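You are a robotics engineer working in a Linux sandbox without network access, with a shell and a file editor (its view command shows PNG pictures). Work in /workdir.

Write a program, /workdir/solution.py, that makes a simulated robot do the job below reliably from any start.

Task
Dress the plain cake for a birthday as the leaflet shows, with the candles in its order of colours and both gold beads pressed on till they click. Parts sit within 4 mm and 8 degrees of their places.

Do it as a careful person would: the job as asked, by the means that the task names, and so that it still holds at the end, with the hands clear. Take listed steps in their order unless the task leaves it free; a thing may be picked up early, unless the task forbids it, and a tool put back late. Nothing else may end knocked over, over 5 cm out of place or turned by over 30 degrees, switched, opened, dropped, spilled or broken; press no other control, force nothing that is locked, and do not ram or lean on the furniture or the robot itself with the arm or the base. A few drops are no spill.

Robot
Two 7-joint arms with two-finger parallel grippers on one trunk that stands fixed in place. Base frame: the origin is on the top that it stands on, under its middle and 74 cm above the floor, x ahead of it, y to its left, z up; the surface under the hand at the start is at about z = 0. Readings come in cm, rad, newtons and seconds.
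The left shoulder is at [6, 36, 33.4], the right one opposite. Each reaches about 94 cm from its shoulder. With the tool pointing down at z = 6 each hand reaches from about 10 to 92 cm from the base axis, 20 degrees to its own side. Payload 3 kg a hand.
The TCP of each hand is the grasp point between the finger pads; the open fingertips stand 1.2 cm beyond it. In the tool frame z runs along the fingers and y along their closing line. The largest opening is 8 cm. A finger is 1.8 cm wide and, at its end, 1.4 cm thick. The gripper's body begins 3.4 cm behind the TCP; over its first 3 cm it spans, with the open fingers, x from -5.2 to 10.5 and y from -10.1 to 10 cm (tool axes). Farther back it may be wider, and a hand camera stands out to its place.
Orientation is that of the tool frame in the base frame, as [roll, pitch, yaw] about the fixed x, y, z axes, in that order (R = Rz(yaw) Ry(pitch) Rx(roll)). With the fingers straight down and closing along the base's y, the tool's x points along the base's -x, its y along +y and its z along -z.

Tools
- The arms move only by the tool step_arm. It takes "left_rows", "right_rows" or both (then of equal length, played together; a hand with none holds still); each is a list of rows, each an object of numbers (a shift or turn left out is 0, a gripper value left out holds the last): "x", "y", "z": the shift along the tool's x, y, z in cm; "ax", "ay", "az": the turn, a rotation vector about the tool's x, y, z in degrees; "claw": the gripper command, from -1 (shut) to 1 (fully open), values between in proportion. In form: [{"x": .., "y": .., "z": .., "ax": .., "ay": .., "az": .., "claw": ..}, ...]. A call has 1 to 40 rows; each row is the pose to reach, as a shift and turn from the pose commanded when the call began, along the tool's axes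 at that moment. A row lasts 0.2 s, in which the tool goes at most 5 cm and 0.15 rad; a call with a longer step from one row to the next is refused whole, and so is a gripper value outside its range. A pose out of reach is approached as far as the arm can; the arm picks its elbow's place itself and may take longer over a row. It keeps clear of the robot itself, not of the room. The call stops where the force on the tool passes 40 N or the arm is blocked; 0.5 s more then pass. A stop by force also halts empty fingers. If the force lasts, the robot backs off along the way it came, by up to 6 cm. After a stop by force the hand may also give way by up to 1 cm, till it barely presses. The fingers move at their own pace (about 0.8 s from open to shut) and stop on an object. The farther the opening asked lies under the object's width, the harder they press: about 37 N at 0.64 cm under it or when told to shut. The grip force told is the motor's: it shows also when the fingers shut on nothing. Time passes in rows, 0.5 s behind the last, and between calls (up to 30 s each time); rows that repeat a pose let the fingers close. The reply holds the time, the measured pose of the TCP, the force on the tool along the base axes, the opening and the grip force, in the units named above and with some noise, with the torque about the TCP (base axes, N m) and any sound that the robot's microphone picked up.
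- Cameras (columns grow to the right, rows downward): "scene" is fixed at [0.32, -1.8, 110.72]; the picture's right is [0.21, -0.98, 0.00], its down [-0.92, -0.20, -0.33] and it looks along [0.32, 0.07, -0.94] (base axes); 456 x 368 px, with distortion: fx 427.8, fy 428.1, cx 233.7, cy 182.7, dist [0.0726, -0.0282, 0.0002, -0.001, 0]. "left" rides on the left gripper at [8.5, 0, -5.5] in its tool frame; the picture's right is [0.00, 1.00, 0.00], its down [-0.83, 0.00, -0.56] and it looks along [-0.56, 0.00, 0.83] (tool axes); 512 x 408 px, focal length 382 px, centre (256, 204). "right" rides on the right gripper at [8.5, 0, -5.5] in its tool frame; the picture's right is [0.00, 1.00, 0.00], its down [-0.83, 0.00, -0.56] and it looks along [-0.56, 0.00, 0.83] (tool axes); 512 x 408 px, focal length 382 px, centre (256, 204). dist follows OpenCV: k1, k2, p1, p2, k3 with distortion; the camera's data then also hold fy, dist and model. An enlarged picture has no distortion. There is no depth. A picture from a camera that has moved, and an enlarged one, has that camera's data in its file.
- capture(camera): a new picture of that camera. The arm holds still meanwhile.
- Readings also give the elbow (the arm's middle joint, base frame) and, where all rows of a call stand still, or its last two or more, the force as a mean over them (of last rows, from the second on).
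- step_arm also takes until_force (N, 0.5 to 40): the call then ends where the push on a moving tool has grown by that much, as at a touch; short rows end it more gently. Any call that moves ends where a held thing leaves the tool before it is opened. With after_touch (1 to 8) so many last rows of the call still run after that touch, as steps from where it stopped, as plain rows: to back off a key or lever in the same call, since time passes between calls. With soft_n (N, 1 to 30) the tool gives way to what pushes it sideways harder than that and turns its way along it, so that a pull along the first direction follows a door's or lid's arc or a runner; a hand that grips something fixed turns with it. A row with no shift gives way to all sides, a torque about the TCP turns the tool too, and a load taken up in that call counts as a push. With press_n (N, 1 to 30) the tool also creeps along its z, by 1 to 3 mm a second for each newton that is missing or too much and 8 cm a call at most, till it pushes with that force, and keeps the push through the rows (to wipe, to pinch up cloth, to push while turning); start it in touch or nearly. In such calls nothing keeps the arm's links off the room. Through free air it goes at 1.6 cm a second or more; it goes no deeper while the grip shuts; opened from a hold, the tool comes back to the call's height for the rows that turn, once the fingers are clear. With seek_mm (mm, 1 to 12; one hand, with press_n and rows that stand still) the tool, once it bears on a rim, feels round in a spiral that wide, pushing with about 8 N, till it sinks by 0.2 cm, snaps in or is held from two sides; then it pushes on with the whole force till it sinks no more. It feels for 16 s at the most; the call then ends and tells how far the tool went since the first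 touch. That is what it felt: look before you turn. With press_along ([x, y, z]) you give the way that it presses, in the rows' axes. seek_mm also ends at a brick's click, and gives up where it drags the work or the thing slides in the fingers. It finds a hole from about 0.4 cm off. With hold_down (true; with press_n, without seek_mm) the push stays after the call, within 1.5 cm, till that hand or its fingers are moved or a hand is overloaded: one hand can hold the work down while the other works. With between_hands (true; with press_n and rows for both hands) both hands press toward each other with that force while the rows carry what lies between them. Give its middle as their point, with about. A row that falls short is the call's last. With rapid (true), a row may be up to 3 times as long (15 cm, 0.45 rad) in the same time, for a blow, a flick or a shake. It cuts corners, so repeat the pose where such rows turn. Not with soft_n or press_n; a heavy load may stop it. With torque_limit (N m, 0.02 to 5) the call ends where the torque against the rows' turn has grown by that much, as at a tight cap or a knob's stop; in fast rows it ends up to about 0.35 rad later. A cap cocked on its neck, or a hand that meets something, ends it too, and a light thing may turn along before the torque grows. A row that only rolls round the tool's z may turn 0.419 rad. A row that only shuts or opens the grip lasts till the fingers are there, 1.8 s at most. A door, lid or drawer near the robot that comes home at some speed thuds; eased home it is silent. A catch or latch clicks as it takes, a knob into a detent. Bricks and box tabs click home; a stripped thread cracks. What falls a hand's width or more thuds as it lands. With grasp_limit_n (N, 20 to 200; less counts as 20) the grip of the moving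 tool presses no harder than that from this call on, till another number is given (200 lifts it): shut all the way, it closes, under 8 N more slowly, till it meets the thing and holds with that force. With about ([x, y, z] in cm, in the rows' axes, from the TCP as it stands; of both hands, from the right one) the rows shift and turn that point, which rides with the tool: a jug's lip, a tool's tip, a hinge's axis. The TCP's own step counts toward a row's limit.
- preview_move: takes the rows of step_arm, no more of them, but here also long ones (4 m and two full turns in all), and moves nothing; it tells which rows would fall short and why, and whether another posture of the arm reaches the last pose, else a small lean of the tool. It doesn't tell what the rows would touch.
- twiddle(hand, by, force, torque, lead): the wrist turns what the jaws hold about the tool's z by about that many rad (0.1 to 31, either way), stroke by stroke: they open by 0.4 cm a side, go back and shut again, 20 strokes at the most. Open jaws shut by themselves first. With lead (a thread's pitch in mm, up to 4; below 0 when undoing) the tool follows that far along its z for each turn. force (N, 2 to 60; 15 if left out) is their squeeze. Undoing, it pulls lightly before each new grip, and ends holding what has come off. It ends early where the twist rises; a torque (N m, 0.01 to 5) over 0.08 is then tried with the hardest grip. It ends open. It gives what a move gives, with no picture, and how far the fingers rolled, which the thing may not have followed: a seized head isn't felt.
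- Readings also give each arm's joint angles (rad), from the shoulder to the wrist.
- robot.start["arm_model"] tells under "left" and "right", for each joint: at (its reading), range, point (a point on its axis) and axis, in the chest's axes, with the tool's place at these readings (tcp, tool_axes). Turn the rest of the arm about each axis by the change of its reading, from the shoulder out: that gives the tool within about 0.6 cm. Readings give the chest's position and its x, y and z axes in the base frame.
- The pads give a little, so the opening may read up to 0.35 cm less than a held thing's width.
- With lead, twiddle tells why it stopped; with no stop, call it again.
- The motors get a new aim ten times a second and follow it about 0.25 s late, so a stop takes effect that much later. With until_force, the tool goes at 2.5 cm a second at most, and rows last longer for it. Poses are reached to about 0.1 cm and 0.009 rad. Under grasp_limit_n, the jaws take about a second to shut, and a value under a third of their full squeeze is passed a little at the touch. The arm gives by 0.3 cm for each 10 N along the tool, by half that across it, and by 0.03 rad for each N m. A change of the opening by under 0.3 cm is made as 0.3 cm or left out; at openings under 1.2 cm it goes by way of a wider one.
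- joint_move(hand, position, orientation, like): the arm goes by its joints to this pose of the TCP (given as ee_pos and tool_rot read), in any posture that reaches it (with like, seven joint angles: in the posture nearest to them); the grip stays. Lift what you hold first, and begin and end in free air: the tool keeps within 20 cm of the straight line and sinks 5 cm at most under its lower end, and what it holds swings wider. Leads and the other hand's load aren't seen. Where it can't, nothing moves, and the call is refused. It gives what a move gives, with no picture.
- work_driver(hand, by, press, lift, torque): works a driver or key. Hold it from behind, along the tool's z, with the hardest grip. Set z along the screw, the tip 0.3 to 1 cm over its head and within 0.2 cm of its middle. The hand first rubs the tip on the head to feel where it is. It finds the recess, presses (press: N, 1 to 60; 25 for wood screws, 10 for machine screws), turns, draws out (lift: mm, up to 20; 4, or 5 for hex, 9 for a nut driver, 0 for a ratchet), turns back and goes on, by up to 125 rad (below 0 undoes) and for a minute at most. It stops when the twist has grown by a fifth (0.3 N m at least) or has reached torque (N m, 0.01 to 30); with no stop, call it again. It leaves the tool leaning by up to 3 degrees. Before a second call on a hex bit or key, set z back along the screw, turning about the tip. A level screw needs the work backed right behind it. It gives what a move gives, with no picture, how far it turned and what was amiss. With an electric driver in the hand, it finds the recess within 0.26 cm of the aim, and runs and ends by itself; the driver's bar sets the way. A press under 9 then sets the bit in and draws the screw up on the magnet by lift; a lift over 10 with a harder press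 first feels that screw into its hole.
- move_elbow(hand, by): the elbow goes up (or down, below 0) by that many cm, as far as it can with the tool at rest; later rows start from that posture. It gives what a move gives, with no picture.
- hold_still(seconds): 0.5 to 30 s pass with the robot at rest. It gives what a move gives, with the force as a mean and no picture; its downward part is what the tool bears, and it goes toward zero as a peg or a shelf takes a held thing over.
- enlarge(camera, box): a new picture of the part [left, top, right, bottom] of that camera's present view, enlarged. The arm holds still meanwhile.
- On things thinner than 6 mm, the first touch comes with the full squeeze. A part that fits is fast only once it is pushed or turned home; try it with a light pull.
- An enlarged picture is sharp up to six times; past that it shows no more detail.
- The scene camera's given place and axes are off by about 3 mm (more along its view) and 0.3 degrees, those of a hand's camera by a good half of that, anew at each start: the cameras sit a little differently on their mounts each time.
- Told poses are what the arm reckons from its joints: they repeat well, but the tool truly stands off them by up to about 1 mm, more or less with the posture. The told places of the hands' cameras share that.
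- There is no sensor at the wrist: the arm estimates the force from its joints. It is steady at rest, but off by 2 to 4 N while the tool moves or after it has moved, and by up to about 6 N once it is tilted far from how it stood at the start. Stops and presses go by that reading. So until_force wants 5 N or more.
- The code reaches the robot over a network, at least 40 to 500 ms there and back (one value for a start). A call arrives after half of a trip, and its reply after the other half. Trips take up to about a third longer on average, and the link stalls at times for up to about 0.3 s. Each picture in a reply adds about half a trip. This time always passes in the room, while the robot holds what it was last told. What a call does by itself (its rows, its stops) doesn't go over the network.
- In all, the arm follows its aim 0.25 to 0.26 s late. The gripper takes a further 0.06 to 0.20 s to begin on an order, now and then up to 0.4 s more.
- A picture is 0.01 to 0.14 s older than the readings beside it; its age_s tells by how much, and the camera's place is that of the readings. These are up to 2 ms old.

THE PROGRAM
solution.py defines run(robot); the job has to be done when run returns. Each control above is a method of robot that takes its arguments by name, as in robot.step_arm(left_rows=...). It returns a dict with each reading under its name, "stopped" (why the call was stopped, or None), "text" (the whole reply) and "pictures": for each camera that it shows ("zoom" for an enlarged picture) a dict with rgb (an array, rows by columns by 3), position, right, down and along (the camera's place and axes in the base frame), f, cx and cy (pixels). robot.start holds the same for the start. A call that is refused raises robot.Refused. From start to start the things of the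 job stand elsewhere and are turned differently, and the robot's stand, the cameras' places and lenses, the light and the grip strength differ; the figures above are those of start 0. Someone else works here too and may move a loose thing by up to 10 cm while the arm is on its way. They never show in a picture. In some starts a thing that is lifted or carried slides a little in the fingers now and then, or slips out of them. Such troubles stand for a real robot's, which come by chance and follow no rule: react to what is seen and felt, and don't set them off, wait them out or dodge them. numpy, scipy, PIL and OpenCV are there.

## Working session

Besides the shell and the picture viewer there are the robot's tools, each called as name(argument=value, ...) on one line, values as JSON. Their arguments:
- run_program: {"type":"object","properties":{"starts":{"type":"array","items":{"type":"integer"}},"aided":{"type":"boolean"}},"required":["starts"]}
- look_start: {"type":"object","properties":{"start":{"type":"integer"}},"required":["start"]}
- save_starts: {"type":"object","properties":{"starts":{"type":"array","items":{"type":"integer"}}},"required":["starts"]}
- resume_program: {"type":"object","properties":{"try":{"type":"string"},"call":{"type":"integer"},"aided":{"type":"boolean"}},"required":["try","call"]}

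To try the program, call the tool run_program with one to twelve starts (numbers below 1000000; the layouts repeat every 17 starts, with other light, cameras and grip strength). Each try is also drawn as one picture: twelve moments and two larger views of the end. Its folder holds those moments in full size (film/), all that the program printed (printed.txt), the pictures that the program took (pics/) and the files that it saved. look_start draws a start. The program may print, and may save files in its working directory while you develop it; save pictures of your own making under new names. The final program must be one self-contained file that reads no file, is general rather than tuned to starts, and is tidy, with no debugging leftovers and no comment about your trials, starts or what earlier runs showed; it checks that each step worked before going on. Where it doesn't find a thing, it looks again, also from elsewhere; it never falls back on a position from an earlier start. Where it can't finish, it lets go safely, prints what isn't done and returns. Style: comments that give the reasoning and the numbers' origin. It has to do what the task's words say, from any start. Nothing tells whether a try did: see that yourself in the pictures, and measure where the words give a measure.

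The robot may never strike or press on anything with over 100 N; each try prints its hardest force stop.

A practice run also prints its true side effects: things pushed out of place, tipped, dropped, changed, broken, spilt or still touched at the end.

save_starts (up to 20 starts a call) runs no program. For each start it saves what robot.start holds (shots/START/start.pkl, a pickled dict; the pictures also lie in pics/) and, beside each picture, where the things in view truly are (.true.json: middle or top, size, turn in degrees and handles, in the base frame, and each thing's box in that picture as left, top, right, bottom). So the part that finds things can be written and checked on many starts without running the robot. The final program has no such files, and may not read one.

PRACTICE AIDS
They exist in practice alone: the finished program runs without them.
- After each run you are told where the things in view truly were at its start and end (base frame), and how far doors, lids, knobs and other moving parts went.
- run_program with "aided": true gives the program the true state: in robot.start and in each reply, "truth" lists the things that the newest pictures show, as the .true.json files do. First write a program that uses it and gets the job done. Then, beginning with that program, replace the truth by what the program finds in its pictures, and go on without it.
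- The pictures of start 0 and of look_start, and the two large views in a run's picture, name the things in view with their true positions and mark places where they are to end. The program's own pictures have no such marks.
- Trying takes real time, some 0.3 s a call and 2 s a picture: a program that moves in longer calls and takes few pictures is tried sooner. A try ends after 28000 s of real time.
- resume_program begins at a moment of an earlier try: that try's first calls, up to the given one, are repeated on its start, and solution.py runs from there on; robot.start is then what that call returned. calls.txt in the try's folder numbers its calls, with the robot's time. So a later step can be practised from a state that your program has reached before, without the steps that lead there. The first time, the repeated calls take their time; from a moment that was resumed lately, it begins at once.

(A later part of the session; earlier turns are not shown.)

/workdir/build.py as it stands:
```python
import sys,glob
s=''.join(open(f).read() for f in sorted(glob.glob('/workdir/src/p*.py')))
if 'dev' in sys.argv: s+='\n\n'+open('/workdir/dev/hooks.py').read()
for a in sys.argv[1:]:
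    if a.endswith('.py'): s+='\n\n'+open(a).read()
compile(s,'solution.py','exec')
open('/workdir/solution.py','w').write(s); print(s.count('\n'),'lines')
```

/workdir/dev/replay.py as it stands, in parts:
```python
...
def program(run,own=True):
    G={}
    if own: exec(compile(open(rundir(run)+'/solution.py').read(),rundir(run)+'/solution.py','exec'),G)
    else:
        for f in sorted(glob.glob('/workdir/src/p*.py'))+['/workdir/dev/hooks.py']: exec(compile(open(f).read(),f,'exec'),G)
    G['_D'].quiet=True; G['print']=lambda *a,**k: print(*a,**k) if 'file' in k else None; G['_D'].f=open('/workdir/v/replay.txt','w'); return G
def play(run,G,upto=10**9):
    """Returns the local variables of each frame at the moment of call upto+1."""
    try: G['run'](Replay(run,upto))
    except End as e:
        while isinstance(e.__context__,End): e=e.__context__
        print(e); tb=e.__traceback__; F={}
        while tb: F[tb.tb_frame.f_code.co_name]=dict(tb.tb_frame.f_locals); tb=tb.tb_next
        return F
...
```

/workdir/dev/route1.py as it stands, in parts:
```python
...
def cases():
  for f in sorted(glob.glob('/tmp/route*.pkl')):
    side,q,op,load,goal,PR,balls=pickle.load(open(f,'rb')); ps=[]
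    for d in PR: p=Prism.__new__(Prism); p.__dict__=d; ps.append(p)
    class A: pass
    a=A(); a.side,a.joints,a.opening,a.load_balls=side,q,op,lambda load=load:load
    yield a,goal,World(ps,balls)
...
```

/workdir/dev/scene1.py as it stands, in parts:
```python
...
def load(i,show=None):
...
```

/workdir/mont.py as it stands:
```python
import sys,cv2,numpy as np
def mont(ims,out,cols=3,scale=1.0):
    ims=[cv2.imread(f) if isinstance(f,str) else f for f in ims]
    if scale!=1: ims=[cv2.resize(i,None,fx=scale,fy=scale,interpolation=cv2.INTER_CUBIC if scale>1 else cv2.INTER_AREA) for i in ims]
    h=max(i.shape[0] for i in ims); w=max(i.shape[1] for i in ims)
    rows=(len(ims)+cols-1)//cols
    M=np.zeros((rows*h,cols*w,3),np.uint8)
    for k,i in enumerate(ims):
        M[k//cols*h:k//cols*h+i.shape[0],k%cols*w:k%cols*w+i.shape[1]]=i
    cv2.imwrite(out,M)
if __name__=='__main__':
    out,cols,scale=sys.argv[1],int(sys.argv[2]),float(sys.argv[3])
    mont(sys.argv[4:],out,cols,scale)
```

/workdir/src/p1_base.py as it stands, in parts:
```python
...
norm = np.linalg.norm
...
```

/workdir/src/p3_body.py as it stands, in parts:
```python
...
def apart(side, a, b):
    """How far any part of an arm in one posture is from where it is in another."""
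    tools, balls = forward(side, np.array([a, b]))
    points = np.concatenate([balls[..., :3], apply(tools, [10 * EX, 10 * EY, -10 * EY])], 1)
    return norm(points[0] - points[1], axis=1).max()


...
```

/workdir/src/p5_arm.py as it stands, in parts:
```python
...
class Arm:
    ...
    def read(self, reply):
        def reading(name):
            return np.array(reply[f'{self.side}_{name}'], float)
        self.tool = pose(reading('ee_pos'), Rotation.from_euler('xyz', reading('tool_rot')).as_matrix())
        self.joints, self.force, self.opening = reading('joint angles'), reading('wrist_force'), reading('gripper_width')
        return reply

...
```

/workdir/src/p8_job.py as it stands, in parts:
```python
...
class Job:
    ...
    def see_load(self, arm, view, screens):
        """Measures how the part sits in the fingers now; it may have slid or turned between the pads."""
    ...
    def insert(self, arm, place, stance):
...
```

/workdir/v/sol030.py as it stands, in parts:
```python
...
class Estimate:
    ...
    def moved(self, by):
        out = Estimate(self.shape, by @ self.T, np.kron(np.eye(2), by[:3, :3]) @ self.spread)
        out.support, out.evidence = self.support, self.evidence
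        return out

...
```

```bash
cd /workdir; cat dev/replay.py dev/fits.py dev/hooks.py; ls runs
```

```text
"""python3 dev/replay.py RUN [own]: re-runs src (or the run's own solution.py) on the recorded replies."""
import sys,glob,pickle,os,re
sys.path.insert(0,'/workdir'); sys.path.insert(0,'/workdir/dev')
import cv2,numpy as np
class End(BaseException): pass
def rundir(r):
    if r=='last': return sorted(glob.glob('/workdir/runs/*'),key=lambda s:int(os.path.basename(s).split('_')[0]))[-1]
    return r if os.path.isdir(r) else glob.glob('/workdir/runs/*%s'%r)[-1]
def records(run):
    run=rundir(run); rec=pickle.load(open(run+'/rec.pkl','rb'))
    files=sorted((f for f in glob.glob(run+'/pics/*.png') if not os.path.basename(f).startswith('000')),key=lambda f:int(os.path.basename(f).split('_')[0]))
    k=0
    for n,a,r in rec[1:]:
        if not isinstance(r,str):
            for p in r['pictures'].values(): p['file']=files[k]; k+=1
    return rec
def filled(p):
    if p['rgb'] is None: p['rgb']=cv2.imread(p['file'])[:,:,::-1].copy()
    return p
class Replay:
    class Refused(Exception): pass
    def __init__(s,run,upto=10**9):
        s.rec=records(run); s.start=s.rec[0][2]; s.i=0; s.upto=upto
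    def __getattr__(s,name):
        def call(**k):
            s.i+=1
            if s.i>=len(s.rec) or s.i>s.upto: raise End('end')
            n,a,r=s.rec[s.i]
            if n!=name: raise End('diverged at %d: %s for %s'%(s.i,name,n))
            if isinstance(r,str): raise s.Refused(r)
            return {**r,'pictures':{c:filled(dict(p)) for c,p in r['pictures'].items()}}
        return call
def program(run,own=True):
    G={}
    if own: exec(compile(open(rundir(run)+'/solution.py').read(),rundir(run)+'/solution.py','exec'),G)
    else:
        for f in sorted(glob.glob('/workdir/src/p*.py'))+['/workdir/dev/hooks.py']: exec(compile(open(f).read(),f,'exec'),G)
    G['_D'].quiet=True; G['print']=lambda *a,**k: print(*a,**k) if 'file' in k else None; G['_D'].f=open('/workdir/v/replay.txt','w'); return G
def play(run,G,upto=10**9):
    """Returns the local variables of each frame at the moment of call upto+1."""
    try: G['run'](Replay(run,upto))
    except End as e:
        while isinstance(e.__context__,End): e=e.__context__
        print(e); tb=e.__traceback__; F={}
        while tb: F[tb.tb_frame.f_code.co_name]=dict(tb.tb_frame.f_locals); tb=tb.tb_next
        return F
if __name__=='__main__':
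    play(sys.argv[1],program(sys.argv[1],'own' in sys.argv))
"""Replays a run with its own program and collects every final fit: [(call, what, kindname, view, estimate, screens, truth)]"""
import sys; sys.path.insert(0,'/workdir')
from dev.replay import *
def collect(run,upto=10**9):
    G=program(run,True); out=[]; D=G['_D']
    f0=G['Thing'].follow
    def follow(s,view,screens,*a,**k):
        r=f0(s,view,screens,*a,**k); out.append((D.n,'follow',getattr(getattr(s,'kind',0),'name','cake'),view,s.estimate,screens,D.truth,r)); return r
    G['Thing'].follow=follow
    s0=G['Job'].see_load
    def see(s,arm,view,screens):
        r=s0(s,arm,view,screens); out.append((D.n,'load',arm.part.kind.name,view,arm.held.moved(arm.tool),screens,D.truth,r)); return r
    G['Job'].see_load=see
    play(run,G,upto); return G,out
def overlay(view,e,screens=(),k=1.25,text='',crop=None):
    im=cv2.resize(np.ascontiguousarray(view.rgb[:,:,::-1]),None,fx=k,fy=k,interpolation=cv2.INTER_CUBIC)
    for p in e.in_view(view,screens)[1]: cv2.circle(im,tuple(np.round(((p+.5)*k-.5)*16).astype(int)),14,(0,0,255) if e.shape.reach<6 else (255,0,0),-1,cv2.LINE_AA,4)
    cv2.putText(im,text,(4,16),0,0.55,(255,0,0),2); return im
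def sheet(ims,k=2):
    while len(ims)%k: ims=ims+[0*ims[0]]
    cv2.imwrite('/workdir/v/p.png',np.vstack([np.hstack(ims[i:i+k]) for i in range(0,len(ims),k)]))
if __name__=='__main__':
    want=[int(c) for c in sys.argv[2:]]; G,out=collect(sys.argv[1],max(want)); ims=[]; k=1.25 if len(want)<5 else 0.833
    for c in want:
        es=[o for o in out if o[0]==c]; view=es[0][3]
        im=cv2.resize(np.ascontiguousarray(view.rgb[:,:,::-1]),None,fx=k,fy=k,interpolation=cv2.INTER_CUBIC)
        for o in es:
            for p in o[4].in_view(view,o[5])[1]: cv2.circle(im,tuple(np.round(((p+.5)*k-.5)*16).astype(int)),14,(0,160,0) if o[1]=='load' else (255,0,0),-1,cv2.LINE_AA,4)
        cv2.putText(im,str(c),(4,16),0,0.55,(0,0,255),2); ims.append(im)
    sheet(ims,2 if len(want)<5 else 3)
# ---- DEV HOOKS
import time as _time, pickle as _pickle, traceback as _tb, sys as _sys
np.set_printoptions(precision=2, suppress=True, linewidth=200)
class _D: t=0; n=0; rec=[]; f=None; depth=0; truth=[]; quiet=False
def _log(*a):
    if _D.f is None: _D.f=open('log.txt','w')
    print('%4d %5.0f %4.0f'%(_D.n,_D.t,_time.process_time()),' '*_D.depth+' '.join(str(x) for x in a),file=_D.f,flush=True)
class _Rec:
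    def __init__(s,robot):
        s.robot,s.Refused,s.start=robot,robot.Refused,robot.start
        _D.rec.append(('start',{},robot.start))
    def __getattr__(s,name):
        def call(**k):
            _D.n+=1
            try: r=getattr(s.robot,name)(**k)
            except s.Refused as e:
                _D.rec.append((name,k,str(e))); _log('REFUSED',name,e); raise
            _D.t=r.get('time',_D.t)
            if r.get('truth'): _D.truth=r['truth']
            if r.get('stopped'): _log('STOPPED',name,r['stopped'])
            for l in r['text'].split('\n'):
                if 'heard' in l: _log('HEARD',l)
            _D.rec.append((name,k,{**r,'pictures':{c:{**p,'rgb':None} for c,p in r.get('pictures',{}).items()}}))
            return r
        return call
def _est(e): return '%s t%.0f s%.2f e%.1f'%(e.centre,angle_between(e.T[:3,2],EZ)/DEG,e.support,e.evidence)
def _err(e):
    c=[t for t in _D.truth if 'centre' in t]
    if not c: return ''
    t=min(c,key=lambda t:norm(np.array(t['centre'])-e.centre)); d=e.centre-t['centre']
    return 'err %s t%s'%(d,t.get('tilt')) if norm(d)<3 else 'err ?'
def _wrap(cls,name,before=None,after=None):
    f=getattr(cls,name)
    def g(*a,**k):
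        if before: _log(name,before(*a,**k)); _D.depth+=1
        try: r=f(*a,**k)
        except Trouble as e:
            if not getattr(e,'logged',0): _log('TROUBLE in',name,e); e.logged=1
            raise
        finally:
            if before: _D.depth-=1
        if after: _log(name,'->',after(r,*a,**k))
        return r
    setattr(cls,name,g)
def _tilt(T): return '%s p%.0f y%.0f'%(T[:3,3].round(1),angle_between(T[:3,2],-EZ)/DEG,np.arctan2(-T[1,0],-T[0,0])/DEG)
_wrap(Job,'fill',lambda s,p:'===== '+p.name)
_wrap(Job,'find_leaflet',lambda s:'',lambda r,s:(r,_est(s.scene.leaflet)))
_wrap(Job,'survey',lambda s:'',lambda r,s:(_est(s.scene.cake.estimate),len(s.scene.boards),[p.colour for p in s.scene.parts]))
_wrap(Job,'examine',None,lambda r,s,arm,spot,k,c:'%s %s %s'%(c,spot,[_est(p.estimate) for p in s.scene.parts[-1:] if norm((p.estimate.centre-spot)[:2])<3]))
_wrap(Job,'study',lambda s,p:p.kind.name+' '+_est(p.estimate),lambda r,s,p:_est(p.estimate)+' '+_err(p.estimate))
_wrap(Job,'inspect',lambda s:'')
_wrap(Job,'pick',lambda s,p,pl:p.kind.name)
_wrap(Job,'go_look',None,lambda r,*a,**k:r.side+' '+_tilt(r.tool))
_wrap(Job,'see_load',None,lambda r,s,arm,*a:'%s s%.2f d%s a%.1f %s'%(r,arm.held.support,arm.held.centre-apply(arm.grip.held,arm.held.shape.centre),angle_between(arm.held.T[:3,2],arm.grip.held[:3,2])/DEG,_err(arm.held.moved(arm.tool))))
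_wrap(Job,'hand_over',lambda s,g,m:g.side)
_wrap(Job,'lay_down',lambda s,a,st:a.side+' '+_tilt(st.tool))
_wrap(Job,'insert',lambda s,a,p,st:a.side+' '+_tilt(st.tool))
_wrap(Job,'press_bead',None,lambda r,s,arm,home:(r,arm.tool[2,3]-home[2,3]))
_wrap(Job,'push_home',None,lambda r,s,arm,k,home:(r,(arm.tool-home)[:3,3],arm.force))
_wrap(Job,'sits',None,lambda r,s,v,p,pl:(pl.name,r,_est(p.estimate),p.estimate.centre-apply(pl.goal(s.scene),p.kind.shape.centre),_err(p.estimate)))
_wrap(Planner,'picking',None,lambda r,s:r and '%s %s held %s a%.0f rise %s'%(r[0],_tilt(r[2].tool),r[1].held[:3,3],angle_between(r[1].held[:3,2],-EZ)/DEG,r[2].away))
_wrap(Arm,'shut_on',None,lambda r,s,p,g:'%.2f of %.2f'%(s.opening,g.width))
_follow=Thing.follow
def _f(s,view,*a,**k):
    c=s.estimate.centre; r=_follow(s,view,*a,**k)
    _log('follow',getattr(getattr(s,'kind',0),'name','cake'),r,'d',s.estimate.centre-c,_est(s.estimate),_err(s.estimate) if hasattr(s,'kind') else ''); return r
Thing.follow=_f
_run=run
def run(robot):
    try: (globals().get('probe') or _run)(_Rec(robot))
    except Exception: _log(_tb.format_exc()); print(_tb.format_exc()[-500:])
    finally:
        _log('END')
        if not _D.quiet: _pickle.dump(_D.rec,open('rec.pkl','wb'))
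002_start1
003_start0
004_start0
005_start0
006_start0
007_start0
008_start0
009_start0
010_start0
011_start0
012_start0
013_start17
013_start18
013_start19
013_start20
013_start21
013_start22
013_start23
013_start24
013_start25
014_start26
014_start27
014_start28
014_start29
014_start30
014_start31
014_start32
014_start33
015_start34
015_start36
015_start37
015_start41
015_start44
015_start45
017_start34
019_start36
019_start37
019_start41
019_start45
020_start4
021_start4
022_start4
023_start0
024_start0
025_start0
026_start0
027_start0
028_start0
029_start0
029_start12
029_start7
030_start1
030_start2
030_start3
030_start4
030_start5
030_start6
030_start7
030_start8
031_start4
```

```bash
cd /workdir; cat > v/t8.py <<'E'
"""new see_load on the recorded cases of a run"""
import sys; sys.path.insert(0,'/workdir')
from dev.replay import *
import time, types
run=sys.argv[1]
G=program(run,True); D=G['_D']; cases=[]
s0=G['Job'].see_load
def see(s,arm,view,screens):
    prior=arm.held; r=s0(s,arm,view,screens); cases.append((D.n,arm.part.kind.name,prior,arm.tool,view,screens,arm.held,r,D.truth)); return r
G['Job'].see_load=see
play(run,G)
N={}
for f in sorted(glob.glob('/workdir/src/p*.py')): exec(compile(open(f).read(),f,'exec'),N)
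def conv_shape(sh):
    for k in ('POLE','BANNER','BEAD','HOLDER','CANDLE'):
        if G[k].shape is sh: return N[k].shape
    return sh
tt=0
for n,kn,prior,tool,view,screens,old,r,truth in cases:
    kind=N[kn.upper()]
    arm=types.SimpleNamespace(held=N['Estimate'](kind.shape,prior.T,prior.spread),part=types.SimpleNamespace(kind=kind),tool=tool)
    job=types.SimpleNamespace(check_load=lambda a:None)
    t=time.time(); ok=N['Job'].see_load(job,arm,view,screens); tt+=time.time()-t
    d=arm.held.centre-old.centre; a=N['angle_between'](arm.held.T[:3,2],old.T[:3,2])/N['DEG']
    foot=np.linalg.norm(arm.held.T[:3,3]-old.T[:3,3])
    c=arm.held.moved(tool).centre; tr=min((t for t in truth if 'centre' in t),key=lambda t:np.linalg.norm(np.array(t['centre'])-c))
    if foot>0.05 or ok!=r: print(n,kn,r,ok,'s %.2f->%.2f'%(old.support,arm.held.support),'d',d.round(2),'a %.1f'%a,'err old',(old.moved(tool).centre-tr['centre']).round(2),'new',(c-tr['centre']).round(2))
print(len(cases),tt)
E
(timeout 550 python3 v/t8.py 030_start5 > v/o5.txt 2>&1 &  timeout 550 python3 v/t8.py 030_start8 > v/o8.txt 2>&1; wait); cat v/o5.txt v/o8.txt
```

```text
591 candle True True s 0.65->0.80 d [0.11 0.01 1.64] a 3.8 err old [-0.15 -0.21  1.6 ] new [-0.08 -0.12 -0.04]
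47 15.212558031082153
43 13.729615211486816
```

```bash
cd /workdir; timeout 500 python3 dev/replay.py 030_start8; tail -5 v/replay.txt | cut -c1-200; python3 build.py dev; wc solution.py; python3 -m pyflakes solution.py 2>&1 | head
```

```text
   6    14    1  go_look -> right [31.1  0.  45. ] p8 y-0
   8    14    2 find_leaflet -> (['red', 'yellow', 'green', 'blue', 'purple'], '[59.83 -1.39 13.84] t60 s0.58 e64.8')
   8    14    2 survey 
   9    19    2  TROUBLE in go_look the right arm cannot get there
   9    19    2 END
2481 lines
  2481  16375 134578 solution.py
python3.13: No module named pyflakes
```

```bash
cd /workdir; cat > v/t9.py <<'E'
import sys; sys.path.insert(0,'/workdir/dev')
from lib import *
import glob,pickle
A=[]
for r in sorted(glob.glob('runs/030*')):
    rec=pickle.load(open(r+'/rec.pkl','rb'))
    for i,(n,a,rep) in enumerate(rec):
        if n=='joint_move' and not isinstance(rep,str):
            s=a['hand']; d=apart(s,np.array(a['like']),np.array(rep[s+'_joint angles'])); A.append(d)
            if d>2.5: print(r,i,round(d,1),rep['stopped'])
print(len(A),np.percentile(A,[50,90,99,100]))
E
python3 v/t9.py | tail -30
```

```text
runs/030_start4 246 6.1 None
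runs/030_start4 662 17.8 stopped (right hand): the arm was blocked (hand on something outside); the commanded pose is now the measured one
runs/030_start4 663 5.3 stopped (right hand): the arm was blocked (hand on something outside); the commanded pose is now the measured one
runs/030_start4 664 6.6 stopped (right hand): the arm was blocked (hand on something outside); the commanded pose is now the measured one
runs/030_start4 775 3.1 stopped (left hand): the force on the tool passed its limit at 121 N (the readings are from after the stop); the commanded pose is now the measured one
runs/030_start4 838 4.2 stopped (right hand): the arm was blocked (hand on something outside); the commanded pose is now the measured one
runs/030_start4 839 3.0 stopped (right hand): the arm was blocked; the commanded pose is now the measured one
runs/030_start4 840 3.2 stopped (right hand): the arm was blocked (hand on something outside); the commanded pose is now the measured one
runs/030_start4 841 2.7 stopped (right hand): the arm was blocked; the commanded pose is now the measured one
runs/030_start4 842 9.1 stopped (right hand): the arm was blocked; the commanded pose is now the measured one
runs/030_start4 843 9.0 stopped (right hand): the arm was blocked; the commanded pose is now the measured one
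runs/030_start4 844 3.0 stopped (right hand): the arm was blocked (hand on something outside); the commanded pose is now the measured one
runs/030_start4 845 8.9 stopped (right hand): the arm was blocked (hand on something outside); the commanded pose is now the measured one
runs/030_start4 846 3.2 stopped (right hand): the arm was blocked (hand on something outside); the commanded pose is now the measured one
runs/030_start4 847 9.5 stopped (right hand): the arm was blocked; the commanded pose is now the measured one
runs/030_start6 1034 4.8 None
runs/030_start7 621 19.2 None
runs/030_start7 639 29.6 None
runs/030_start8 426 6.1 None
1516 [ 0.18   0.494  3.054 29.57 ]
```

run_program(starts=[2,4,9,10,11,13,14,15,16], aided=true)

```text
start 2: the program ran to its end; ended at 1049 s after 657 calls; force stops 0; side effects: none; picture: runs/032_start2/film.png
truly, at the start (base frame, cm): iced plain cake middle [35.4, -1.5, 3.8], turned -91.0 degrees; candle holder middle [32.7, 40.5, 1.9], turned 51.0 degrees; red candle middle [38.5, 22.1, 4.4], turned -90.0 degrees; candle holder middle [31.7, 28.8, 2.7], turned -70.0 degrees; yellow candle middle [38.5, 35.3, 4.4], turned -90.0 degrees; candle holder middle [42.2, 38.1, 2.7], turned 128.0 degrees; green candle middle [38.5, 17.7, 4.4], turned -90.0 degrees; candle holder middle [21.6, 13.9, 1.9], turned -46.0 degrees; blue candle middle [38.5, 26.5, 4.4], turned -90.0 degrees; candle holder middle [22.6, 24.7, 2.7], turned -34.0 degrees; purple candle middle [38.5, 30.9, 4.4], turned -90.0 degrees; banner pole middle [41.6, -23.8, 8.4], turned -88.0 degrees; banner pole middle [41.9, -33.8, 8.4], turned -88.0 degrees; birthday banner middle [25.1, -39.1, 2.3], turned 30.0 degrees; pole bead middle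 [16.7, -14.7, 0.9], turned 47.0 degrees; pole bead middle [36.2, -43.6, 0.9], turned 45.0 degrees
truly, at the end (base frame, cm): iced plain cake middle [35.3, -1.6, 3.8], turned -91.0 degrees; candle holder middle [33.5, -7.5, 7.3], turned -40.0 degrees; red candle middle [33.6, 4.4, 11.4], turned 98.0 degrees; candle holder middle [30.3, 2.2, 7.3], turned -100.0 degrees; yellow candle middle [30.3, 2.2, 11.4], turned -5.0 degrees; candle holder middle [33.6, 4.4, 7.3], turned 74.0 degrees; green candle middle [29.1, -1.6, 11.4], turned -58.0 degrees; candle holder middle [29.1, -1.6, 7.3], turned 151.0 degrees; blue candle middle [30.3, -5.4, 11.4], turned -42.0 degrees; candle holder middle [30.3, -5.3, 7.3], turned -22.0 degrees; purple candle middle [33.5, -7.5, 11.4], turned 115.0 degrees; banner pole middle [38.9, 4.3, 12.7], turned -133.0 degrees; banner pole middle [38.8, -7.7, 12.7], turned -99.0 degrees; birthday banner middle [38.8, -1.7, 17.5], turned -91.0 degrees; pole bead middle [38.9, 4.3, 20.2], turned 105.0 degrees; pole bead middle [38.8, -7.7, 20.2], turned -156.0 degrees
holder 2: the holder has moved
holder 4: the holder is no longer where it was
blue candle: it did not go in
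The cake is dressed.

start 4: the program ran to its end; ended at 2070 s after 1220 calls; force stops 0; side effects: none; picture: runs/032_start4/film.png
truly, at the start (base frame, cm): iced plain cake middle [22.0, -2.1, 3.8], turned -97.0 degrees; candle holder middle [28.2, 31.7, 1.9], turned 41.0 degrees; red candle middle [33.5, 22.1, 4.4], turned -90.0 degrees; candle holder middle [34.5, 42.2, 1.9], turned -125.0 degrees; yellow candle middle [33.5, 35.3, 4.4], turned -90.0 degrees; candle holder middle [28.7, 28.9, 1.9], turned -80.0 degrees; green candle middle [33.5, 17.7, 4.4], turned -90.0 degrees; blue candle middle [33.5, 26.5, 4.4], turned -90.0 degrees; purple candle middle [33.5, 30.9, 4.4], turned -90.0 degrees; banner pole middle [36.7, -28.8, 8.4], turned -88.0 degrees; banner pole middle [37.0, -38.8, 8.4], turned -88.0 degrees; birthday banner middle [22.9, -38.5, 2.3], turned -143.0 degrees; pole bead middle [27.2, -22.7, 1.7], turned -152.0 degrees; birthday cake leaflet middle [55.2, 6.5, 13.3], turned -87.0 degrees; candle board middle [29.5, 26.5, 1.6], turned -90.0 degrees; checked tea towel middle [30.7, 52.4, 2.2], its own corners [[22.4, 59.6, 0.5], [22.4, 46.3, 0.5], [38.0, 45.6, 4.0], [35.0, 59.6, 0.6]], 21% lying open
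truly, at the end (base frame, cm): iced plain cake middle [21.9, -2.2, 3.8], turned -97.0 degrees; candle holder middle [19.6, -7.9, 7.3], turned -82.0 degrees; red candle middle [21.0, 3.8, 11.4], turned 108.0 degrees; candle holder middle [16.6, -5.3, 7.3], turned 154.0 degrees; yellow candle middle [17.4, 2.0, 11.4], turned -142.0 degrees; candle holder middle [20.9, 3.9, 7.3], turned -121.0 degrees; green candle middle [15.8, -1.5, 11.4], turned -50.0 degrees; candle holder middle [15.8, -1.5, 7.3], turned -164.0 degrees; blue candle middle [16.6, -5.4, 11.4], turned -48.0 degrees; candle holder middle [17.4, 2.0, 7.3], turned 5.0 degrees; purple candle middle [19.6, -8.0, 11.4], turned 84.0 degrees; banner pole middle [26.2, 3.4, 12.7], turned -95.0 degrees; banner pole middle [24.8, -8.6, 12.7], turned -44.0 degrees; birthday banner middle [25.5, -2.6, 17.5], turned -97.0 degrees; pole bead middle [26.2, 3.4, 20.2], turned -113.0 degrees; checked tea towel middle [30.7, 52.4, 2.2], its own corners [[22.4, 59.6, 0.5], [22.4, 46.3, 0.5], [38.0, 45.6, 4.0], [35.0, 59.6, 0.6]], 21% lying open
bead on the right pole: the left arm cannot get there
bead on the right pole: the left hand fell short
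bead on the right pole: the left hand fell short
bead on the right pole: the left arm has no free way
bead on the right pole: the left hand fell short
bead on the right pole: the left hand fell short
bead on the right pole: the left hand fell short
bead on the right pole: the left arm cannot get there
bead on the right pole: the left hand fell short
bead on the right pole: the left hand fell short
bead on the right pole: the left hand fell short
bead on the right pole: the left hand fell short
bead on the right pole: the left arm has no free way
bead on the right pole: the left hand fell short
holder 4: there is no way to take the holder
holder 4: there is no way to take the holder
holder 4: there is no way to take the holder
purple candle: the left arm has no free way
bead on the right pole: the left hand fell short
bead on the right pole: the left arm cannot get there
bead on the right pole: the left hand fell short
bead on the right pole: the left arm cannot get there
bead on the right pole: the left hand fell short
bead on the right pole: the left hand fell short
bead on the right pole: there is no way to take the bead
bead on the right pole: there is no way to take the bead
bead on the right pole: there is no way to take the bead
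bead on the right pole: there is no way to take the bead
bead on the right pole: there is no way to take the bead
bead on the right pole: the left hand fell short
bead on the right pole: the left hand fell short
bead on the right pole: there is no way to take the bead
bead on the right pole: the left hand fell short
bead on the right pole: there is no way to take the bead
bead on the right pole: there is no way to take the bead
bead on the right pole: there is no way to take the bead
bead on the right pole: the left hand fell short
bead on the right pole: there is no way to take the bead
bead on the right pole: the left arm cannot get there
bead on the right pole: there is no way to take the bead
bead on the right pole: there is no way to take the bead
bead on the right pole: there is no way to take the bead
bead on the right pole: there is no way to take the bead
Not done: bead on the right pole

start 9: the program ran to its end; ended at 1690 s after 896 calls; force stops 0; side effects: none; picture: runs/032_start9/film.png
truly, at the start (base frame, cm): iced plain cake middle [26.1, 4.0, 3.8], turned 91.0 degrees; candle holder middle [30.1, 47.4, 1.9], turned -173.0 degrees; red candle middle [33.5, 27.1, 4.4], turned -90.0 degrees; candle holder middle [28.6, 30.6, 2.7], turned -41.0 degrees; yellow candle middle [33.5, 40.3, 4.4], turned -90.0 degrees; candle holder middle [29.7, 41.7, 2.7], turned 133.0 degrees; green candle middle [33.5, 22.7, 4.4], turned -90.0 degrees; candle holder middle [26.1, 19.0, 1.4], turned -160.0 degrees; blue candle middle [33.5, 31.5, 4.4], turned -90.0 degrees; candle holder middle [43.9, 19.0, 1.9], turned -169.0 degrees; purple candle middle [33.5, 35.9, 4.4], turned -90.0 degrees; banner pole middle [40.1, -22.2, 8.4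], turned -95.0 degrees; banner pole middle [39.3, -32.2, 8.4], turned -95.0 degrees; birthday banner middle [32.9, -36.6, 2.3], turned 80.0 degrees; pole bead middle [19.9, -12.5, 0.8], turned 108.0 degrees; pole bead middle [21.3, -24.7, 1.7], turned 60.0 degrees
truly, at the end (base frame, cm): iced plain cake middle [26.3, 4.2, 3.8], turned 91.0 degrees; candle holder middle [28.1, -1.7, 7.3], turned 55.0 degrees; red candle middle [28.1, -1.7, 11.4], turned -62.0 degrees; candle holder middle [31.3, 0.5, 7.3], turned -60.0 degrees; yellow candle middle [31.3, 0.5, 11.4], turned 169.0 degrees; candle holder middle [31.2, 8.0, 7.3], turned 90.0 degrees; green candle middle [32.5, 4.3, 11.4], turned -43.0 degrees; candle holder middle [58.6, -27.9, 1.1], turned -28.0 degrees; blue candle middle [31.1, 8.0, 11.4], turned -36.0 degrees; candle holder middle [32.5, 4.3, 7.3], turned 82.0 degrees; purple candle middle [33.5, 35.9, 4.4], turned -90.0 degrees; banner pole middle [22.8, -1.9, 12.7], turned -16.0 degrees; banner pole middle [22.6, 10.1, 12.7], turned -60.0 degrees; birthday banner middle [22.6, 4.2, 17.5], turned -89.0 degrees; pole bead middle [22.8, -1.9, 20.2], turned 106.0 degrees; pole bead middle [22.6, 10.1, 20.2], turned -6.0 degrees
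holder 3: there is no way to take the holder
holder 2: the right arm cannot get there
holder 4: the fingers did not close on the holder as planned
holder 4: the left hand needs a new plan
holder 4: it is not seen to sit right
holder 1: the holder is no longer where it was
holder 1: there is no way to take the holder
holder 1: the holder has moved
holder 1: the right hand has lost hold
holder 1: the holder slipped out of the hand
holder 1: there is no way to take the holder
holder 1: there is no way to take the holder
holder 5: there is no way to take the holder
holder 5: there is no way to take the holder
holder 5: there is no way to take the holder
holder 5: there is no way to take the holder
holder 5: there is no way to take the holder
holder 5: there is no way to take the holder
holder 5: there is no way to take the holder
holder 5: there is no way to take the holder
holder 5: there is no way to take the holder
holder 5: there is no way to take the holder
holder 5: there is no way to take the holder
holder 5: there is no way to take the holder
holder 5: there is no way to take the holder
holder 5: there is no way to take the holder
holder 5: there is no way to take the holder
Not done: holder 5, purple candle

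start 10: the program ran to its end; ended at 1844 s after 1160 calls; force stops 0; side effects: none; picture: runs/032_start10/film.png
truly, at the start (base frame, cm): iced plain cake middle [32.2, -2.7, 3.8], turned -87.0 degrees; candle holder middle [40.3, 31.4, 2.7], turned -103.0 degrees; red candle middle [33.5, 22.1, 4.4], turned -90.0 degrees; candle holder middle [27.7, 28.0, 1.9], turned -33.0 degrees; yellow candle middle [33.5, 35.3, 4.4], turned -90.0 degrees; candle holder middle [29.1, 32.6, 2.7], turned 9.0 degrees; green candle middle [33.5, 17.7, 4.4], turned -90.0 degrees; candle holder middle [30.3, 24.7, 2.7], turned 176.0 degrees; blue candle middle [33.5, 26.5, 4.4], turned -90.0 degrees; candle holder middle [20.8, 20.5, 2.7], turned -124.0 degrees; purple candle middle [33.5, 30.9, 4.4], turned -90.0 degrees; banner pole middle [38.1, -28.6, 8.4], turned -98.0 degrees; banner pole middle [36.8, -38.5, 8.4], turned -98.0 degrees; birthday banner middle [19.6, -42.5, 2.3], turned 44.0 degrees; pole bead middle [11.1, -16.9, 0.9], turned 48.0 degrees; pole bead middle [30.1, -41.0, 1.7], turned 180.0 degrees
truly, at the end (base frame, cm): iced plain cake middle [32.0, -2.7, 3.8], turned -87.0 degrees; candle holder middle [48.3, 33.7, 1.1], turned 128.0 degrees; red candle middle [33.5, 22.1, 4.4], turned -90.0 degrees; candle holder middle [30.6, -8.8, 7.3], turned 150.0 degrees; yellow candle middle [26.8, 0.8, 11.4], turned 94.0 degrees; candle holder middle [27.3, -6.8, 7.3], turned -133.0 degrees; green candle middle [25.9, -3.1, 11.4], turned -164.0 degrees; candle holder middle [26.8, 0.7, 7.3], turned -21.0 degrees; blue candle middle [27.3, -6.8, 11.4], turned 146.0 degrees; candle holder middle [25.8, -3.1, 7.3], turned -124.0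 degrees; purple candle middle [30.6, -8.9, 11.4], turned 170.0 degrees; banner pole middle [35.3, 3.5, 12.7], turned -96.0 degrees; banner pole middle [35.9, -8.5, 12.7], turned -130.0 degrees; birthday banner middle [35.6, -2.5, 17.5], turned 93.0 degrees; pole bead middle [35.3, 3.5, 20.2], turned 169.0 degrees; pole bead middle [35.9, -8.5, 20.2], turned 112.0 degrees
banner: there is no way to take the banner
holder 4: there is no way to take the holder
holder 1: the right hand needs a new plan
Not done: holder 1, red candle

start 11: the program ran to its end; ended at 1730 s after 1051 calls; force stops 0; side effects: none; picture: runs/032_start11/film.png
truly, at the start (base frame, cm): iced plain cake middle [30.5, 3.5, 3.8], turned -90.0 degrees; candle holder middle [28.4, 41.8, 1.9], turned 73.0 degrees; red candle middle [33.5, 27.1, 4.4], turned -90.0 degrees; candle holder middle [38.8, 30.7, 2.7], turned -96.0 degrees; yellow candle middle [33.5, 40.3, 4.4], turned -90.0 degrees; candle holder middle [39.1, 45.0, 1.9], turned 2.0 degrees; green candle middle [33.5, 22.7, 4.4], turned -90.0 degrees; candle holder middle [21.6, 19.5, 2.7], turned 25.0 degrees; blue candle middle [33.5, 31.5, 4.4], turned -90.0 degrees; candle holder middle [29.2, 28.8, 2.7], turned 25.0 degrees; purple candle middle [33.5, 35.9, 4.4], turned -90.0 degrees; banner pole middle [36.5, -19.5, 8.4], turned -90.0 degrees; banner pole middle [36.5, -29.5, 8.4], turned -90.0 degrees; birthday banner middle [27.9, -16.1, 2.3], turned -120.0 degrees; birthday cake leaflet middle [54.8, -4.7, 13.3], turned -91.0 degrees; candle board middle [29.5, 31.5, 1.6], turned -90.0 degrees
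truly, at the end (base frame, cm): iced plain cake middle [30.4, 3.3, 3.8], turned -90.0 degrees; candle holder middle [28.7, -2.6, 7.3], turned 101.0 degrees; red candle middle [28.7, 9.3, 11.4], turned 136.0 degrees; candle holder middle [25.5, -0.4, 7.3], turned 144.0 degrees; yellow candle middle [25.4, 7.0, 11.4], turned 100.0 degrees; candle holder middle [28.7, 9.3, 7.3], turned -129.0 degrees; green candle middle [24.1, 3.3, 11.4], turned 149.0 degrees; candle holder middle [24.1, 3.3, 7.3], turned 128.0 degrees; blue candle middle [25.5, -0.4, 11.4], turned 143.0 degrees; candle holder middle [25.4, 7.0, 7.3], turned -163.0 degrees; purple candle middle [28.7, -2.6, 11.4], turned 153.0 degrees; banner pole middle [33.9, 9.3, 12.7], turned -129.0 degrees; banner pole middle [34.0, -2.7, 12.7], turned -141.0 degrees; birthday banner middle [34.0, 3.4, 17.5], turned -90.0 degrees; pole bead middle [33.9, 9.3, 20.2], turned 9.0 degrees; pole bead middle [25.1, -45.1, 0.9], turned -67.0 degrees
banner: the right hand needs a new plan
banner: the right hand needs a new plan
banner: the right hand needs a new plan
bead on the left pole: there is no way to take the bead
bead on the right pole: the bead has moved
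bead on the right pole: the bead has moved
bead on the right pole: the bead has moved
bead on the right pole: the bead has moved
bead on the right pole: the bead has moved
holder 1: the right hand needs a new plan
bead on the right pole: the bead has moved
bead on the right pole: the bead has moved
bead on the right pole: the bead has moved
bead on the right pole: the bead has moved
bead on the right pole: the bead has moved
bead on the right pole: the bead has moved
bead on the right pole: the bead has moved
bead on the right pole: the bead has moved
bead on the right pole: the bead has moved
bead on the right pole: the bead has moved
Not done: bead on the right pole

start 13: the program ran to its end; ended at 955 s after 646 calls; force stops 0; side effects: none; picture: runs/032_start13/film.png
truly, at the start (base frame, cm): iced plain cake middle [35.7, -0.8, 3.8], turned -90.0 degrees; banner pole middle [43.1, -26.0, 8.4], turned -102.0 degrees; banner pole middle [41.1, -35.8, 8.4], turned -102.0 degrees; birthday banner middle [36.8, -30.2, 2.3], turned -90.0 degrees; birthday cake leaflet middle [61.1, -1.3, 13.3], turned -90.0 degrees; candle board middle [34.7, 26.0, 1.6], turned -87.0 degrees; banner board middle [35.3, -29.5, 1.6], turned -102.0 degrees
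truly, at the end (base frame, cm): iced plain cake middle [35.6, -0.8, 3.8], turned -90.0 degrees; candle holder middle [33.8, -6.7, 7.3], turned 5.0 degrees; red candle middle [33.8, 5.3, 11.4], turned 104.0 degrees; candle holder middle [33.8, 5.2, 7.3], turned 74.0 degrees; yellow candle middle [30.6, 3.0, 11.4], turned -9.0 degrees; candle holder middle [30.6, -4.4, 7.3], turned 39.0 degrees; green candle middle [29.3, -0.7, 11.4], turned 15.0 degrees; candle holder middle [30.6, 3.0, 7.3], turned -56.0 degrees; blue candle middle [30.5, -4.4, 11.4], turned -36.0 degrees; candle holder middle [29.3, -0.7, 7.3], turned 35.0 degrees; purple candle middle [33.9, -6.7, 11.4], turned 79.0 degrees; banner pole middle [39.2, 5.2, 12.7], turned -95.0 degrees; banner pole middle [39.1, -6.8, 12.7], turned -117.0 degrees; birthday banner middle [39.2, -0.7, 17.5], turned -90.0 degrees; pole bead middle [39.2, 5.2, 20.2], turned 44.0 degrees; pole bead middle [39.1, -6.8, 20.2], turned 105.0 degrees
bead on the right pole: the bead has moved
The cake is dressed.

start 14: the program ran to its end; ended at 1591 s after 924 calls; force stops 1, the hardest at 47 N; side effects: none; picture: runs/032_start14/film.png
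truly, at the start (base frame, cm): iced plain cake middle [27.3, -0.6, 3.8], turned -84.0 degrees; candle holder middle [42.3, 37.2, 2.7], turned -178.0 degrees; red candle middle [38.5, 22.1, 4.4], turned -90.0 degrees; candle holder middle [26.7, 41.3, 1.9], turned 53.0 degrees; yellow candle middle [38.5, 35.3, 4.4], turned -90.0 degrees; candle holder middle [45.1, 28.8, 2.7], turned -102.0 degrees; green candle middle [38.5, 17.7, 4.4], turned -90.0 degrees; candle holder middle [24.5, 15.0, 2.7], turned -83.0 degrees; blue candle middle [38.5, 26.5, 4.4], turned -90.0 degrees; candle holder middle [23.5, 34.4, 2.7], turned -58.0 degrees; purple candle middle [38.5, 30.9, 4.4], turned -90.0 degrees; banner pole middle [42.5, -24.5, 8.4], turned -92.0 degrees; banner pole middle [42.2, -34.5, 8.4], turned -92.0 degrees; birthday banner middle [36.9, -40.6, 2.3], turned 88.0 degrees; pole bead middle [25.2, -29.5, 1.7], turned 29.0 degrees; birthday cake leaflet middle [59.6, -8.2, 13.3], turned -91.0 degrees
truly, at the end (base frame, cm): iced plain cake middle [27.1, -0.6, 3.8], turned -84.0 degrees; candle holder middle [24.8, 5.1, 7.3], turned 144.0 degrees; red candle middle [24.8, 5.1, 11.4], turned 123.0 degrees; candle holder middle [22.6, -4.9, 7.3], turned 85.0 degrees; yellow candle middle [21.8, 2.6, 11.4], turned 100.0 degrees; candle holder middle [19.0, -16.6, 1.1], turned -176.0 degrees; green candle middle [20.9, -1.3, 11.4], turned -24.0 degrees; candle holder middle [20.9, -1.3, 7.3], turned -137.0 degrees; blue candle middle [22.6, -4.9, 11.4], turned -40.0 degrees; candle holder middle [21.8, 2.6, 7.3], turned 124.0 degrees; purple candle middle [25.1, -6.4, 11.1], turned -180.0 degrees; banner pole middle [30.0, 5.7, 12.7], turned -165.0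 degrees; banner pole middle [31.3, -6.2, 12.7], turned -78.0 degrees; birthday banner middle [30.6, -0.3, 17.5], turned -84.0 degrees; pole bead middle [30.0, 5.7, 20.2], turned -15.0 degrees; pole bead middle [31.3, -6.2, 20.2], turned 79.0 degrees
holder 4: the left hand needs a new plan
holder 4: it did not go in
holder 4: the left hand fell short
purple candle: its place is not where it was
purple candle: its place is not where it was
purple candle: its place is not where it was
purple candle: the candle is no longer where it was
purple candle: there is no way to take the candle
holder 5: there is no way to take the holder
holder 5: there is no way to take the holder
holder 5: there is no way to take the holder
holder 5: there is no way to take the holder
holder 5: there is no way to take the holder
holder 5: there is no way to take the holder
holder 5: there is no way to take the holder
holder 5: there is no way to take the holder
holder 5: there is no way to take the holder
holder 5: there is no way to take the holder
Not done: holder 5, purple candle

start 15: the program ran to its end; ended at 2333 s after 1298 calls; force stops 0; side effects: none; picture: runs/032_start15/film.png
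truly, at the start (base frame, cm): iced plain cake middle [35.5, 8.5, 3.8], turned -90.0 degrees; candle holder middle [43.1, 42.9, 2.7], turned 60.0 degrees; red candle middle [38.5, 32.1, 4.4], turned -90.0 degrees; candle holder middle [33.1, 53.8, 1.1], turned 93.0 degrees; yellow candle middle [38.5, 45.3, 4.4], turned -90.0 degrees; candle holder middle [33.2, 41.9, 1.9], turned -91.0 degrees; green candle middle [38.5, 27.7, 4.4], turned -90.0 degrees; candle holder middle [26.8, 23.5, 1.9], turned 168.0 degrees; blue candle middle [38.5, 36.5, 4.4], turned -90.0 degrees; candle holder middle [43.5, 28.6, 2.7], turned -2.0 degrees; purple candle middle [38.5, 40.9, 4.4], turned -90.0 degrees; banner pole middle [41.5, -14.5, 8.4], turned -90.0 degrees; banner pole middle [41.5, -24.5, 8.4], turned -90.0 degrees; birthday banner middle [31.9, -14.3, 2.3], turned 98.0 degrees; pole bead middle [17.3, -7.4, 0.8], turned 94.0 degrees; pole bead middle [31.4, -29.6, 1.7], turned 29.0 degrees
truly, at the end (base frame, cm): iced plain cake middle [35.5, 8.5, 3.8], turned -90.0 degrees; candle holder middle [33.8, 14.5, 7.3], turned 180.0 degrees; red candle middle [33.8, 14.4, 11.4], turned 149.0 degrees; candle holder middle [33.1, 53.8, 1.1], turned 93.0 degrees; yellow candle middle [30.5, 12.2, 11.4], turned -121.0 degrees; candle holder middle [30.5, 4.8, 7.3], turned -50.0 degrees; green candle middle [29.3, 8.5, 11.4], turned -52.0 degrees; candle holder middle [29.3, 8.5, 7.3], turned -95.0 degrees; blue candle middle [30.5, 4.8, 11.4], turned 169.0 degrees; candle holder middle [30.5, 12.2, 7.3], turned -20.0 degrees; purple candle middle [38.5, 40.9, 4.4], turned -90.0 degrees; banner pole middle [39.1, 14.5, 12.7], turned -51.0 degrees; banner pole middle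 [39.1, 2.5, 12.7], turned -144.0 degrees; birthday banner middle [32.4, -15.2, 2.3], turned 98.0 degrees; pole bead middle [17.3, -7.4, 0.8], turned 94.0 degrees; pole bead middle [32.1, -30.5, 1.7], turned 30.0 degrees
banner: the left hand fell short
banner: the left hand fell short
banner: the right hand fell short
banner: the right hand fell short
banner: the left hand fell short
banner: the left hand fell short
banner: the right hand fell short
banner: the right hand fell short
banner: the left hand fell short
banner: the left hand fell short
banner: the right hand fell short
banner: the right hand fell short
banner: the left hand fell short
banner: the left hand fell short
holder 5: there is no way to take the holder
holder 5: there is no way to take the holder
holder 5: there is no way to take the holder
holder 5: there is no way to take the holder
holder 5: there is no way to take the holder
banner: the left hand fell short
banner: the left hand fell short
banner: the right hand fell short
banner: the right hand fell short
banner: the left hand fell short
banner: the left hand fell short
banner: the right hand fell short
banner: the right hand fell short
banner: the left hand fell short
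banner: the left hand fell short
banner: the right hand fell short
banner: the right hand fell short
banner: the left hand fell short
banner: the left hand fell short
holder 5: there is no way to take the holder
holder 5: there is no way to take the holder
holder 5: there is no way to take the holder
holder 5: there is no way to take the holder
holder 5: there is no way to take the holder
banner: the left hand fell short
banner: the left hand fell short
banner: the right hand fell short
banner: the right hand fell short
banner: the left hand fell short
banner: the left hand fell short
banner: the right hand fell short
banner: the right hand fell short
banner: the left hand fell short
banner: the left hand fell short
banner: the right hand fell short
banner: the right hand fell short
banner: the left hand fell short
banner: the left hand fell short
holder 5: there is no way to take the holder
holder 5: there is no way to take the holder
holder 5: there is no way to take the holder
holder 5: there is no way to take the holder
holder 5: there is no way to take the holder
Not done: banner, bead on the left pole, bead on the right pole, holder 5, purple candle

start 16: the program ran to its end; ended at 1556 s after 923 calls; force stops 0; side effects: none; picture: runs/032_start16/film.png
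truly, at the start (base frame, cm): iced plain cake middle [36.0, 7.8, 3.8], turned -95.0 degrees; candle holder middle [33.0, 43.3, 2.7], turned -95.0 degrees; red candle middle [38.5, 32.1, 4.4], turned -90.0 degrees; candle holder middle [34.4, 51.4, 1.9], turned -71.0 degrees; yellow candle middle [38.5, 45.3, 4.4], turned -90.0 degrees; candle holder middle [42.9, 37.0, 2.7], turned -138.0 degrees; green candle middle [38.5, 27.7, 4.4], turned -90.0 degrees; candle holder middle [46.1, 23.7, 1.9], turned -54.0 degrees; blue candle middle [38.5, 36.5, 4.4], turned -90.0 degrees; candle holder middle [42.0, 33.3, 1.9], turned 60.0 degrees; purple candle middle [38.5, 40.9, 4.4], turned -90.0 degrees; banner pole middle [41.9, -20.0, 8.4], turned -97.0 degrees; banner pole middle [40.8, -29.9, 8.4], turned -97.0 degrees; birthday banner middle [27.6, -25.0, 2.3], turned 156.0 degrees; pole bead middle [21.2, -11.3, 0.9], turned -161.0 degrees; pole bead middle [23.0, -30.3, 1.7], turned -39.0 degrees
truly, at the end (base frame, cm): iced plain cake middle [35.9, 7.8, 3.8], turned -95.0 degrees; candle holder middle [34.5, 15.4, 8.3], turned -176.0 degrees; red candle middle [34.6, 13.4, 11.1], turned 58.0 degrees; candle holder middle [33.7, 1.9, 7.3], turned 113.0 degrees; yellow candle middle [31.2, 11.9, 11.4], turned -129.0 degrees; candle holder middle [30.6, 4.5, 7.3], turned 69.0 degrees; green candle middle [29.6, 8.3, 11.4], turned -56.0 degrees; candle holder middle [29.7, 8.3, 7.3], turned -89.0 degrees; blue candle middle [30.6, 4.5, 11.4], turned -39.0 degrees; candle holder middle [31.2, 11.9, 7.3], turned 7.0 degrees; purple candle middle [33.7, 1.9, 11.4], turned 52.0 degrees; banner pole middle [40.0, 13.5, 12.7], turned -146.0 degrees; banner pole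 middle [39.0, 1.5, 12.7], turned -109.0 degrees; birthday banner middle [39.5, 7.5, 17.5], turned -95.0 degrees; pole bead middle [40.0, 13.5, 20.2], turned -119.0 degrees; pole bead middle [39.0, 1.5, 20.2], turned -112.0 degrees
bead on the right pole: the bead has moved
bead on the right pole: its place is not where it was
blue candle: it did not go in
blue candle: the left hand needs a new plan
red candle: its place is not where it was
red candle: the left hand needs a new plan
red candle: its place is not where it was
red candle: its place is not where it was
red candle: its place is not where it was
The cake is dressed.
```

```bash
cd /workdir; cp solution.py v/sol032.py; cat > v/lg.sh <<'E'
#!/bin/bash
# lg.sh RUN from to [extra grep -v]
awk -v a=$2 -v b=$3 '$1>=a && $1<=b' /workdir/runs/$1/log.txt | grep -v -e examine ${4:+-e "$4"} | sed 's/  */ /g' | cut -c1-${W:-170}
E
chmod +x v/lg.sh; grep -n "=====" runs/032_start15/log.txt | head -8; v/lg.sh 032_start15 130 215 go_look
```

```text
41:  75   102   40 fill ===== left pole
57: 102   147   43 fill ===== right pole
73: 128   187   46 fill ===== banner
214: 386   690  102 fill ===== holder 3
234: 423   748  106 fill ===== holder 2
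252: 458   802  109 fill ===== holder 4
278: 515   891  113 fill ===== holder 1
301: 557   955  118 fill ===== holder 5
 135 200 49 study -> [ 31.71 -14.35 2.24] t2 s0.66 e81.3 err [-0.19 -0.05 -0.06] t0
 135 200 49 picking -> left [ 31.8 -14.4 3.9] p2 y-83 held [-0. 0. 3.2] a0 rise [0. 0. 3.5]
 143 214 50 follow banner True d [ 0.17 -0.03 0.03] [ 31.88 -14.38 2.27] t1 s0.87 e46.5 err [-0.02 -0.08 -0.03] t0
 145 216 50 follow banner True d [0. 0.02 0.06] [ 31.88 -14.36 2.32] t2 s0.85 e39.5 err [-0.02 -0.06 0.02] t0
 146 218 50 STOPPED step_arm stopped in row 2 (left hand): the force on the tool changed by as much as was asked; the commanded pose now lies on the row's line, as far al
 148 220 50 TROUBLE in pick the left hand fell short
 148 220 50 pick banner
 148 220 50 study banner [ 31.88 -14.36 2.32] t2 s0.85 e39.5
 158 241 53 study -> [ 31.76 -14.41 2.25] t2 s0.68 e84.1 err [-0.14 -0.11 -0.05] t0
 158 241 53 picking -> left [ 31.8 -14.4 3.9] p2 y98 held [-0. 0. 3.2] a0 rise [0. 0. 3.5]
 164 256 54 follow banner True d [0.07 0.07 0.04] [ 31.83 -14.34 2.28] t3 s0.84 e43.4 err [-0.07 -0.04 -0.02] t0
 166 259 54 follow banner True d [-0.01 -0.02 0.03] [ 31.82 -14.35 2.31] t3 s0.73 e23.2 err [-0.08 -0.05 0.01] t0
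 167 261 54 STOPPED step_arm stopped in row 2 (left hand): the force on the tool changed by as much as was asked; the commanded pose now lies on the row's line, as far al
 169 263 54 TROUBLE in pick the left hand fell short
 169 263 54 pick banner
 169 263 54 study banner [ 31.82 -14.35 2.31] t3 s0.73 e23.2
 179 286 57 study -> [ 31.77 -14.43 2.24] t2 s0.68 e84.3 err [-0.13 -0.13 -0.06] t0
 179 286 57 picking -> right [ 31.8 -14.4 3.9] p2 y98 held [-0. 0. 3.2] a0 rise [0. 0. 3.5]
 183 293 57 follow banner True d [0.04 0.12 0.04] [ 31.81 -14.31 2.28] t2 s0.86 e44.9 err [-0.09 -0.01 -0.02] t0
 185 295 57 follow banner True d [-0. -0.02 0.03] [ 31.81 -14.33 2.31] t2 s0.81 e34.6 err [-0.09 -0.03 0.01] t0
 186 297 57 STOPPED step_arm stopped in row 2 (right hand): the force on the tool changed by as much as was asked; the commanded pose now lies on the row's line, as far a
 188 299 57 TROUBLE in pick the right hand fell short
 188 299 57 pick banner
 188 299 57 study banner [ 31.81 -14.33 2.31] t2 s0.81 e34.6
 194 311 61 study -> [ 31.74 -14.39 2.24] t2 s0.66 e88.2 err [-0.16 -0.09 -0.06] t0
 194 311 61 picking -> right [ 31.8 -14.4 3.9] p2 y-83 held [-0. 0. 3.2] a0 rise [2.68 2.25 3.5 ]
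 197 320 61 follow banner True d [ 0.15 -0. 0.02] [ 31.89 -14.4 2.26] t0 s0.60 e12.2 err [-0.01 -0.1 -0.04] t0
 199 323 61 follow banner True d [ 0.02 -0.03 0.06] [ 31.91 -14.42 2.32] t0 s0.86 e31.2 err [ 0.01 -0.12 0.02] t0
 200 325 61 STOPPED step_arm stopped in row 2 (right hand): the force on the tool changed by as much as was asked; the commanded pose now lies on the row's line, as far a
 202 328 61 TROUBLE in pick the right hand fell short
 202 328 61 pick banner
 202 328 61 study banner [ 31.91 -14.42 2.32] t0 s0.86 e31.2
 208 342 64 study -> [ 31.84 -14.39 2.27] t2 s0.58 e62.6 err [-0.06 -0.09 -0.03] t0
 208 342 64 picking -> left [ 31.8 -14.4 4. ] p2 y-83 held [-0. 0. 3.2] a0 rise [0. 0. 3.5]
 215 356 65 follow banner True d [ 0.09 -0. 0.03] [ 31.93 -14.39 2.3 ] t1 s0.73 e32.3 err [ 0.03 -0.09 0. ] t0
```

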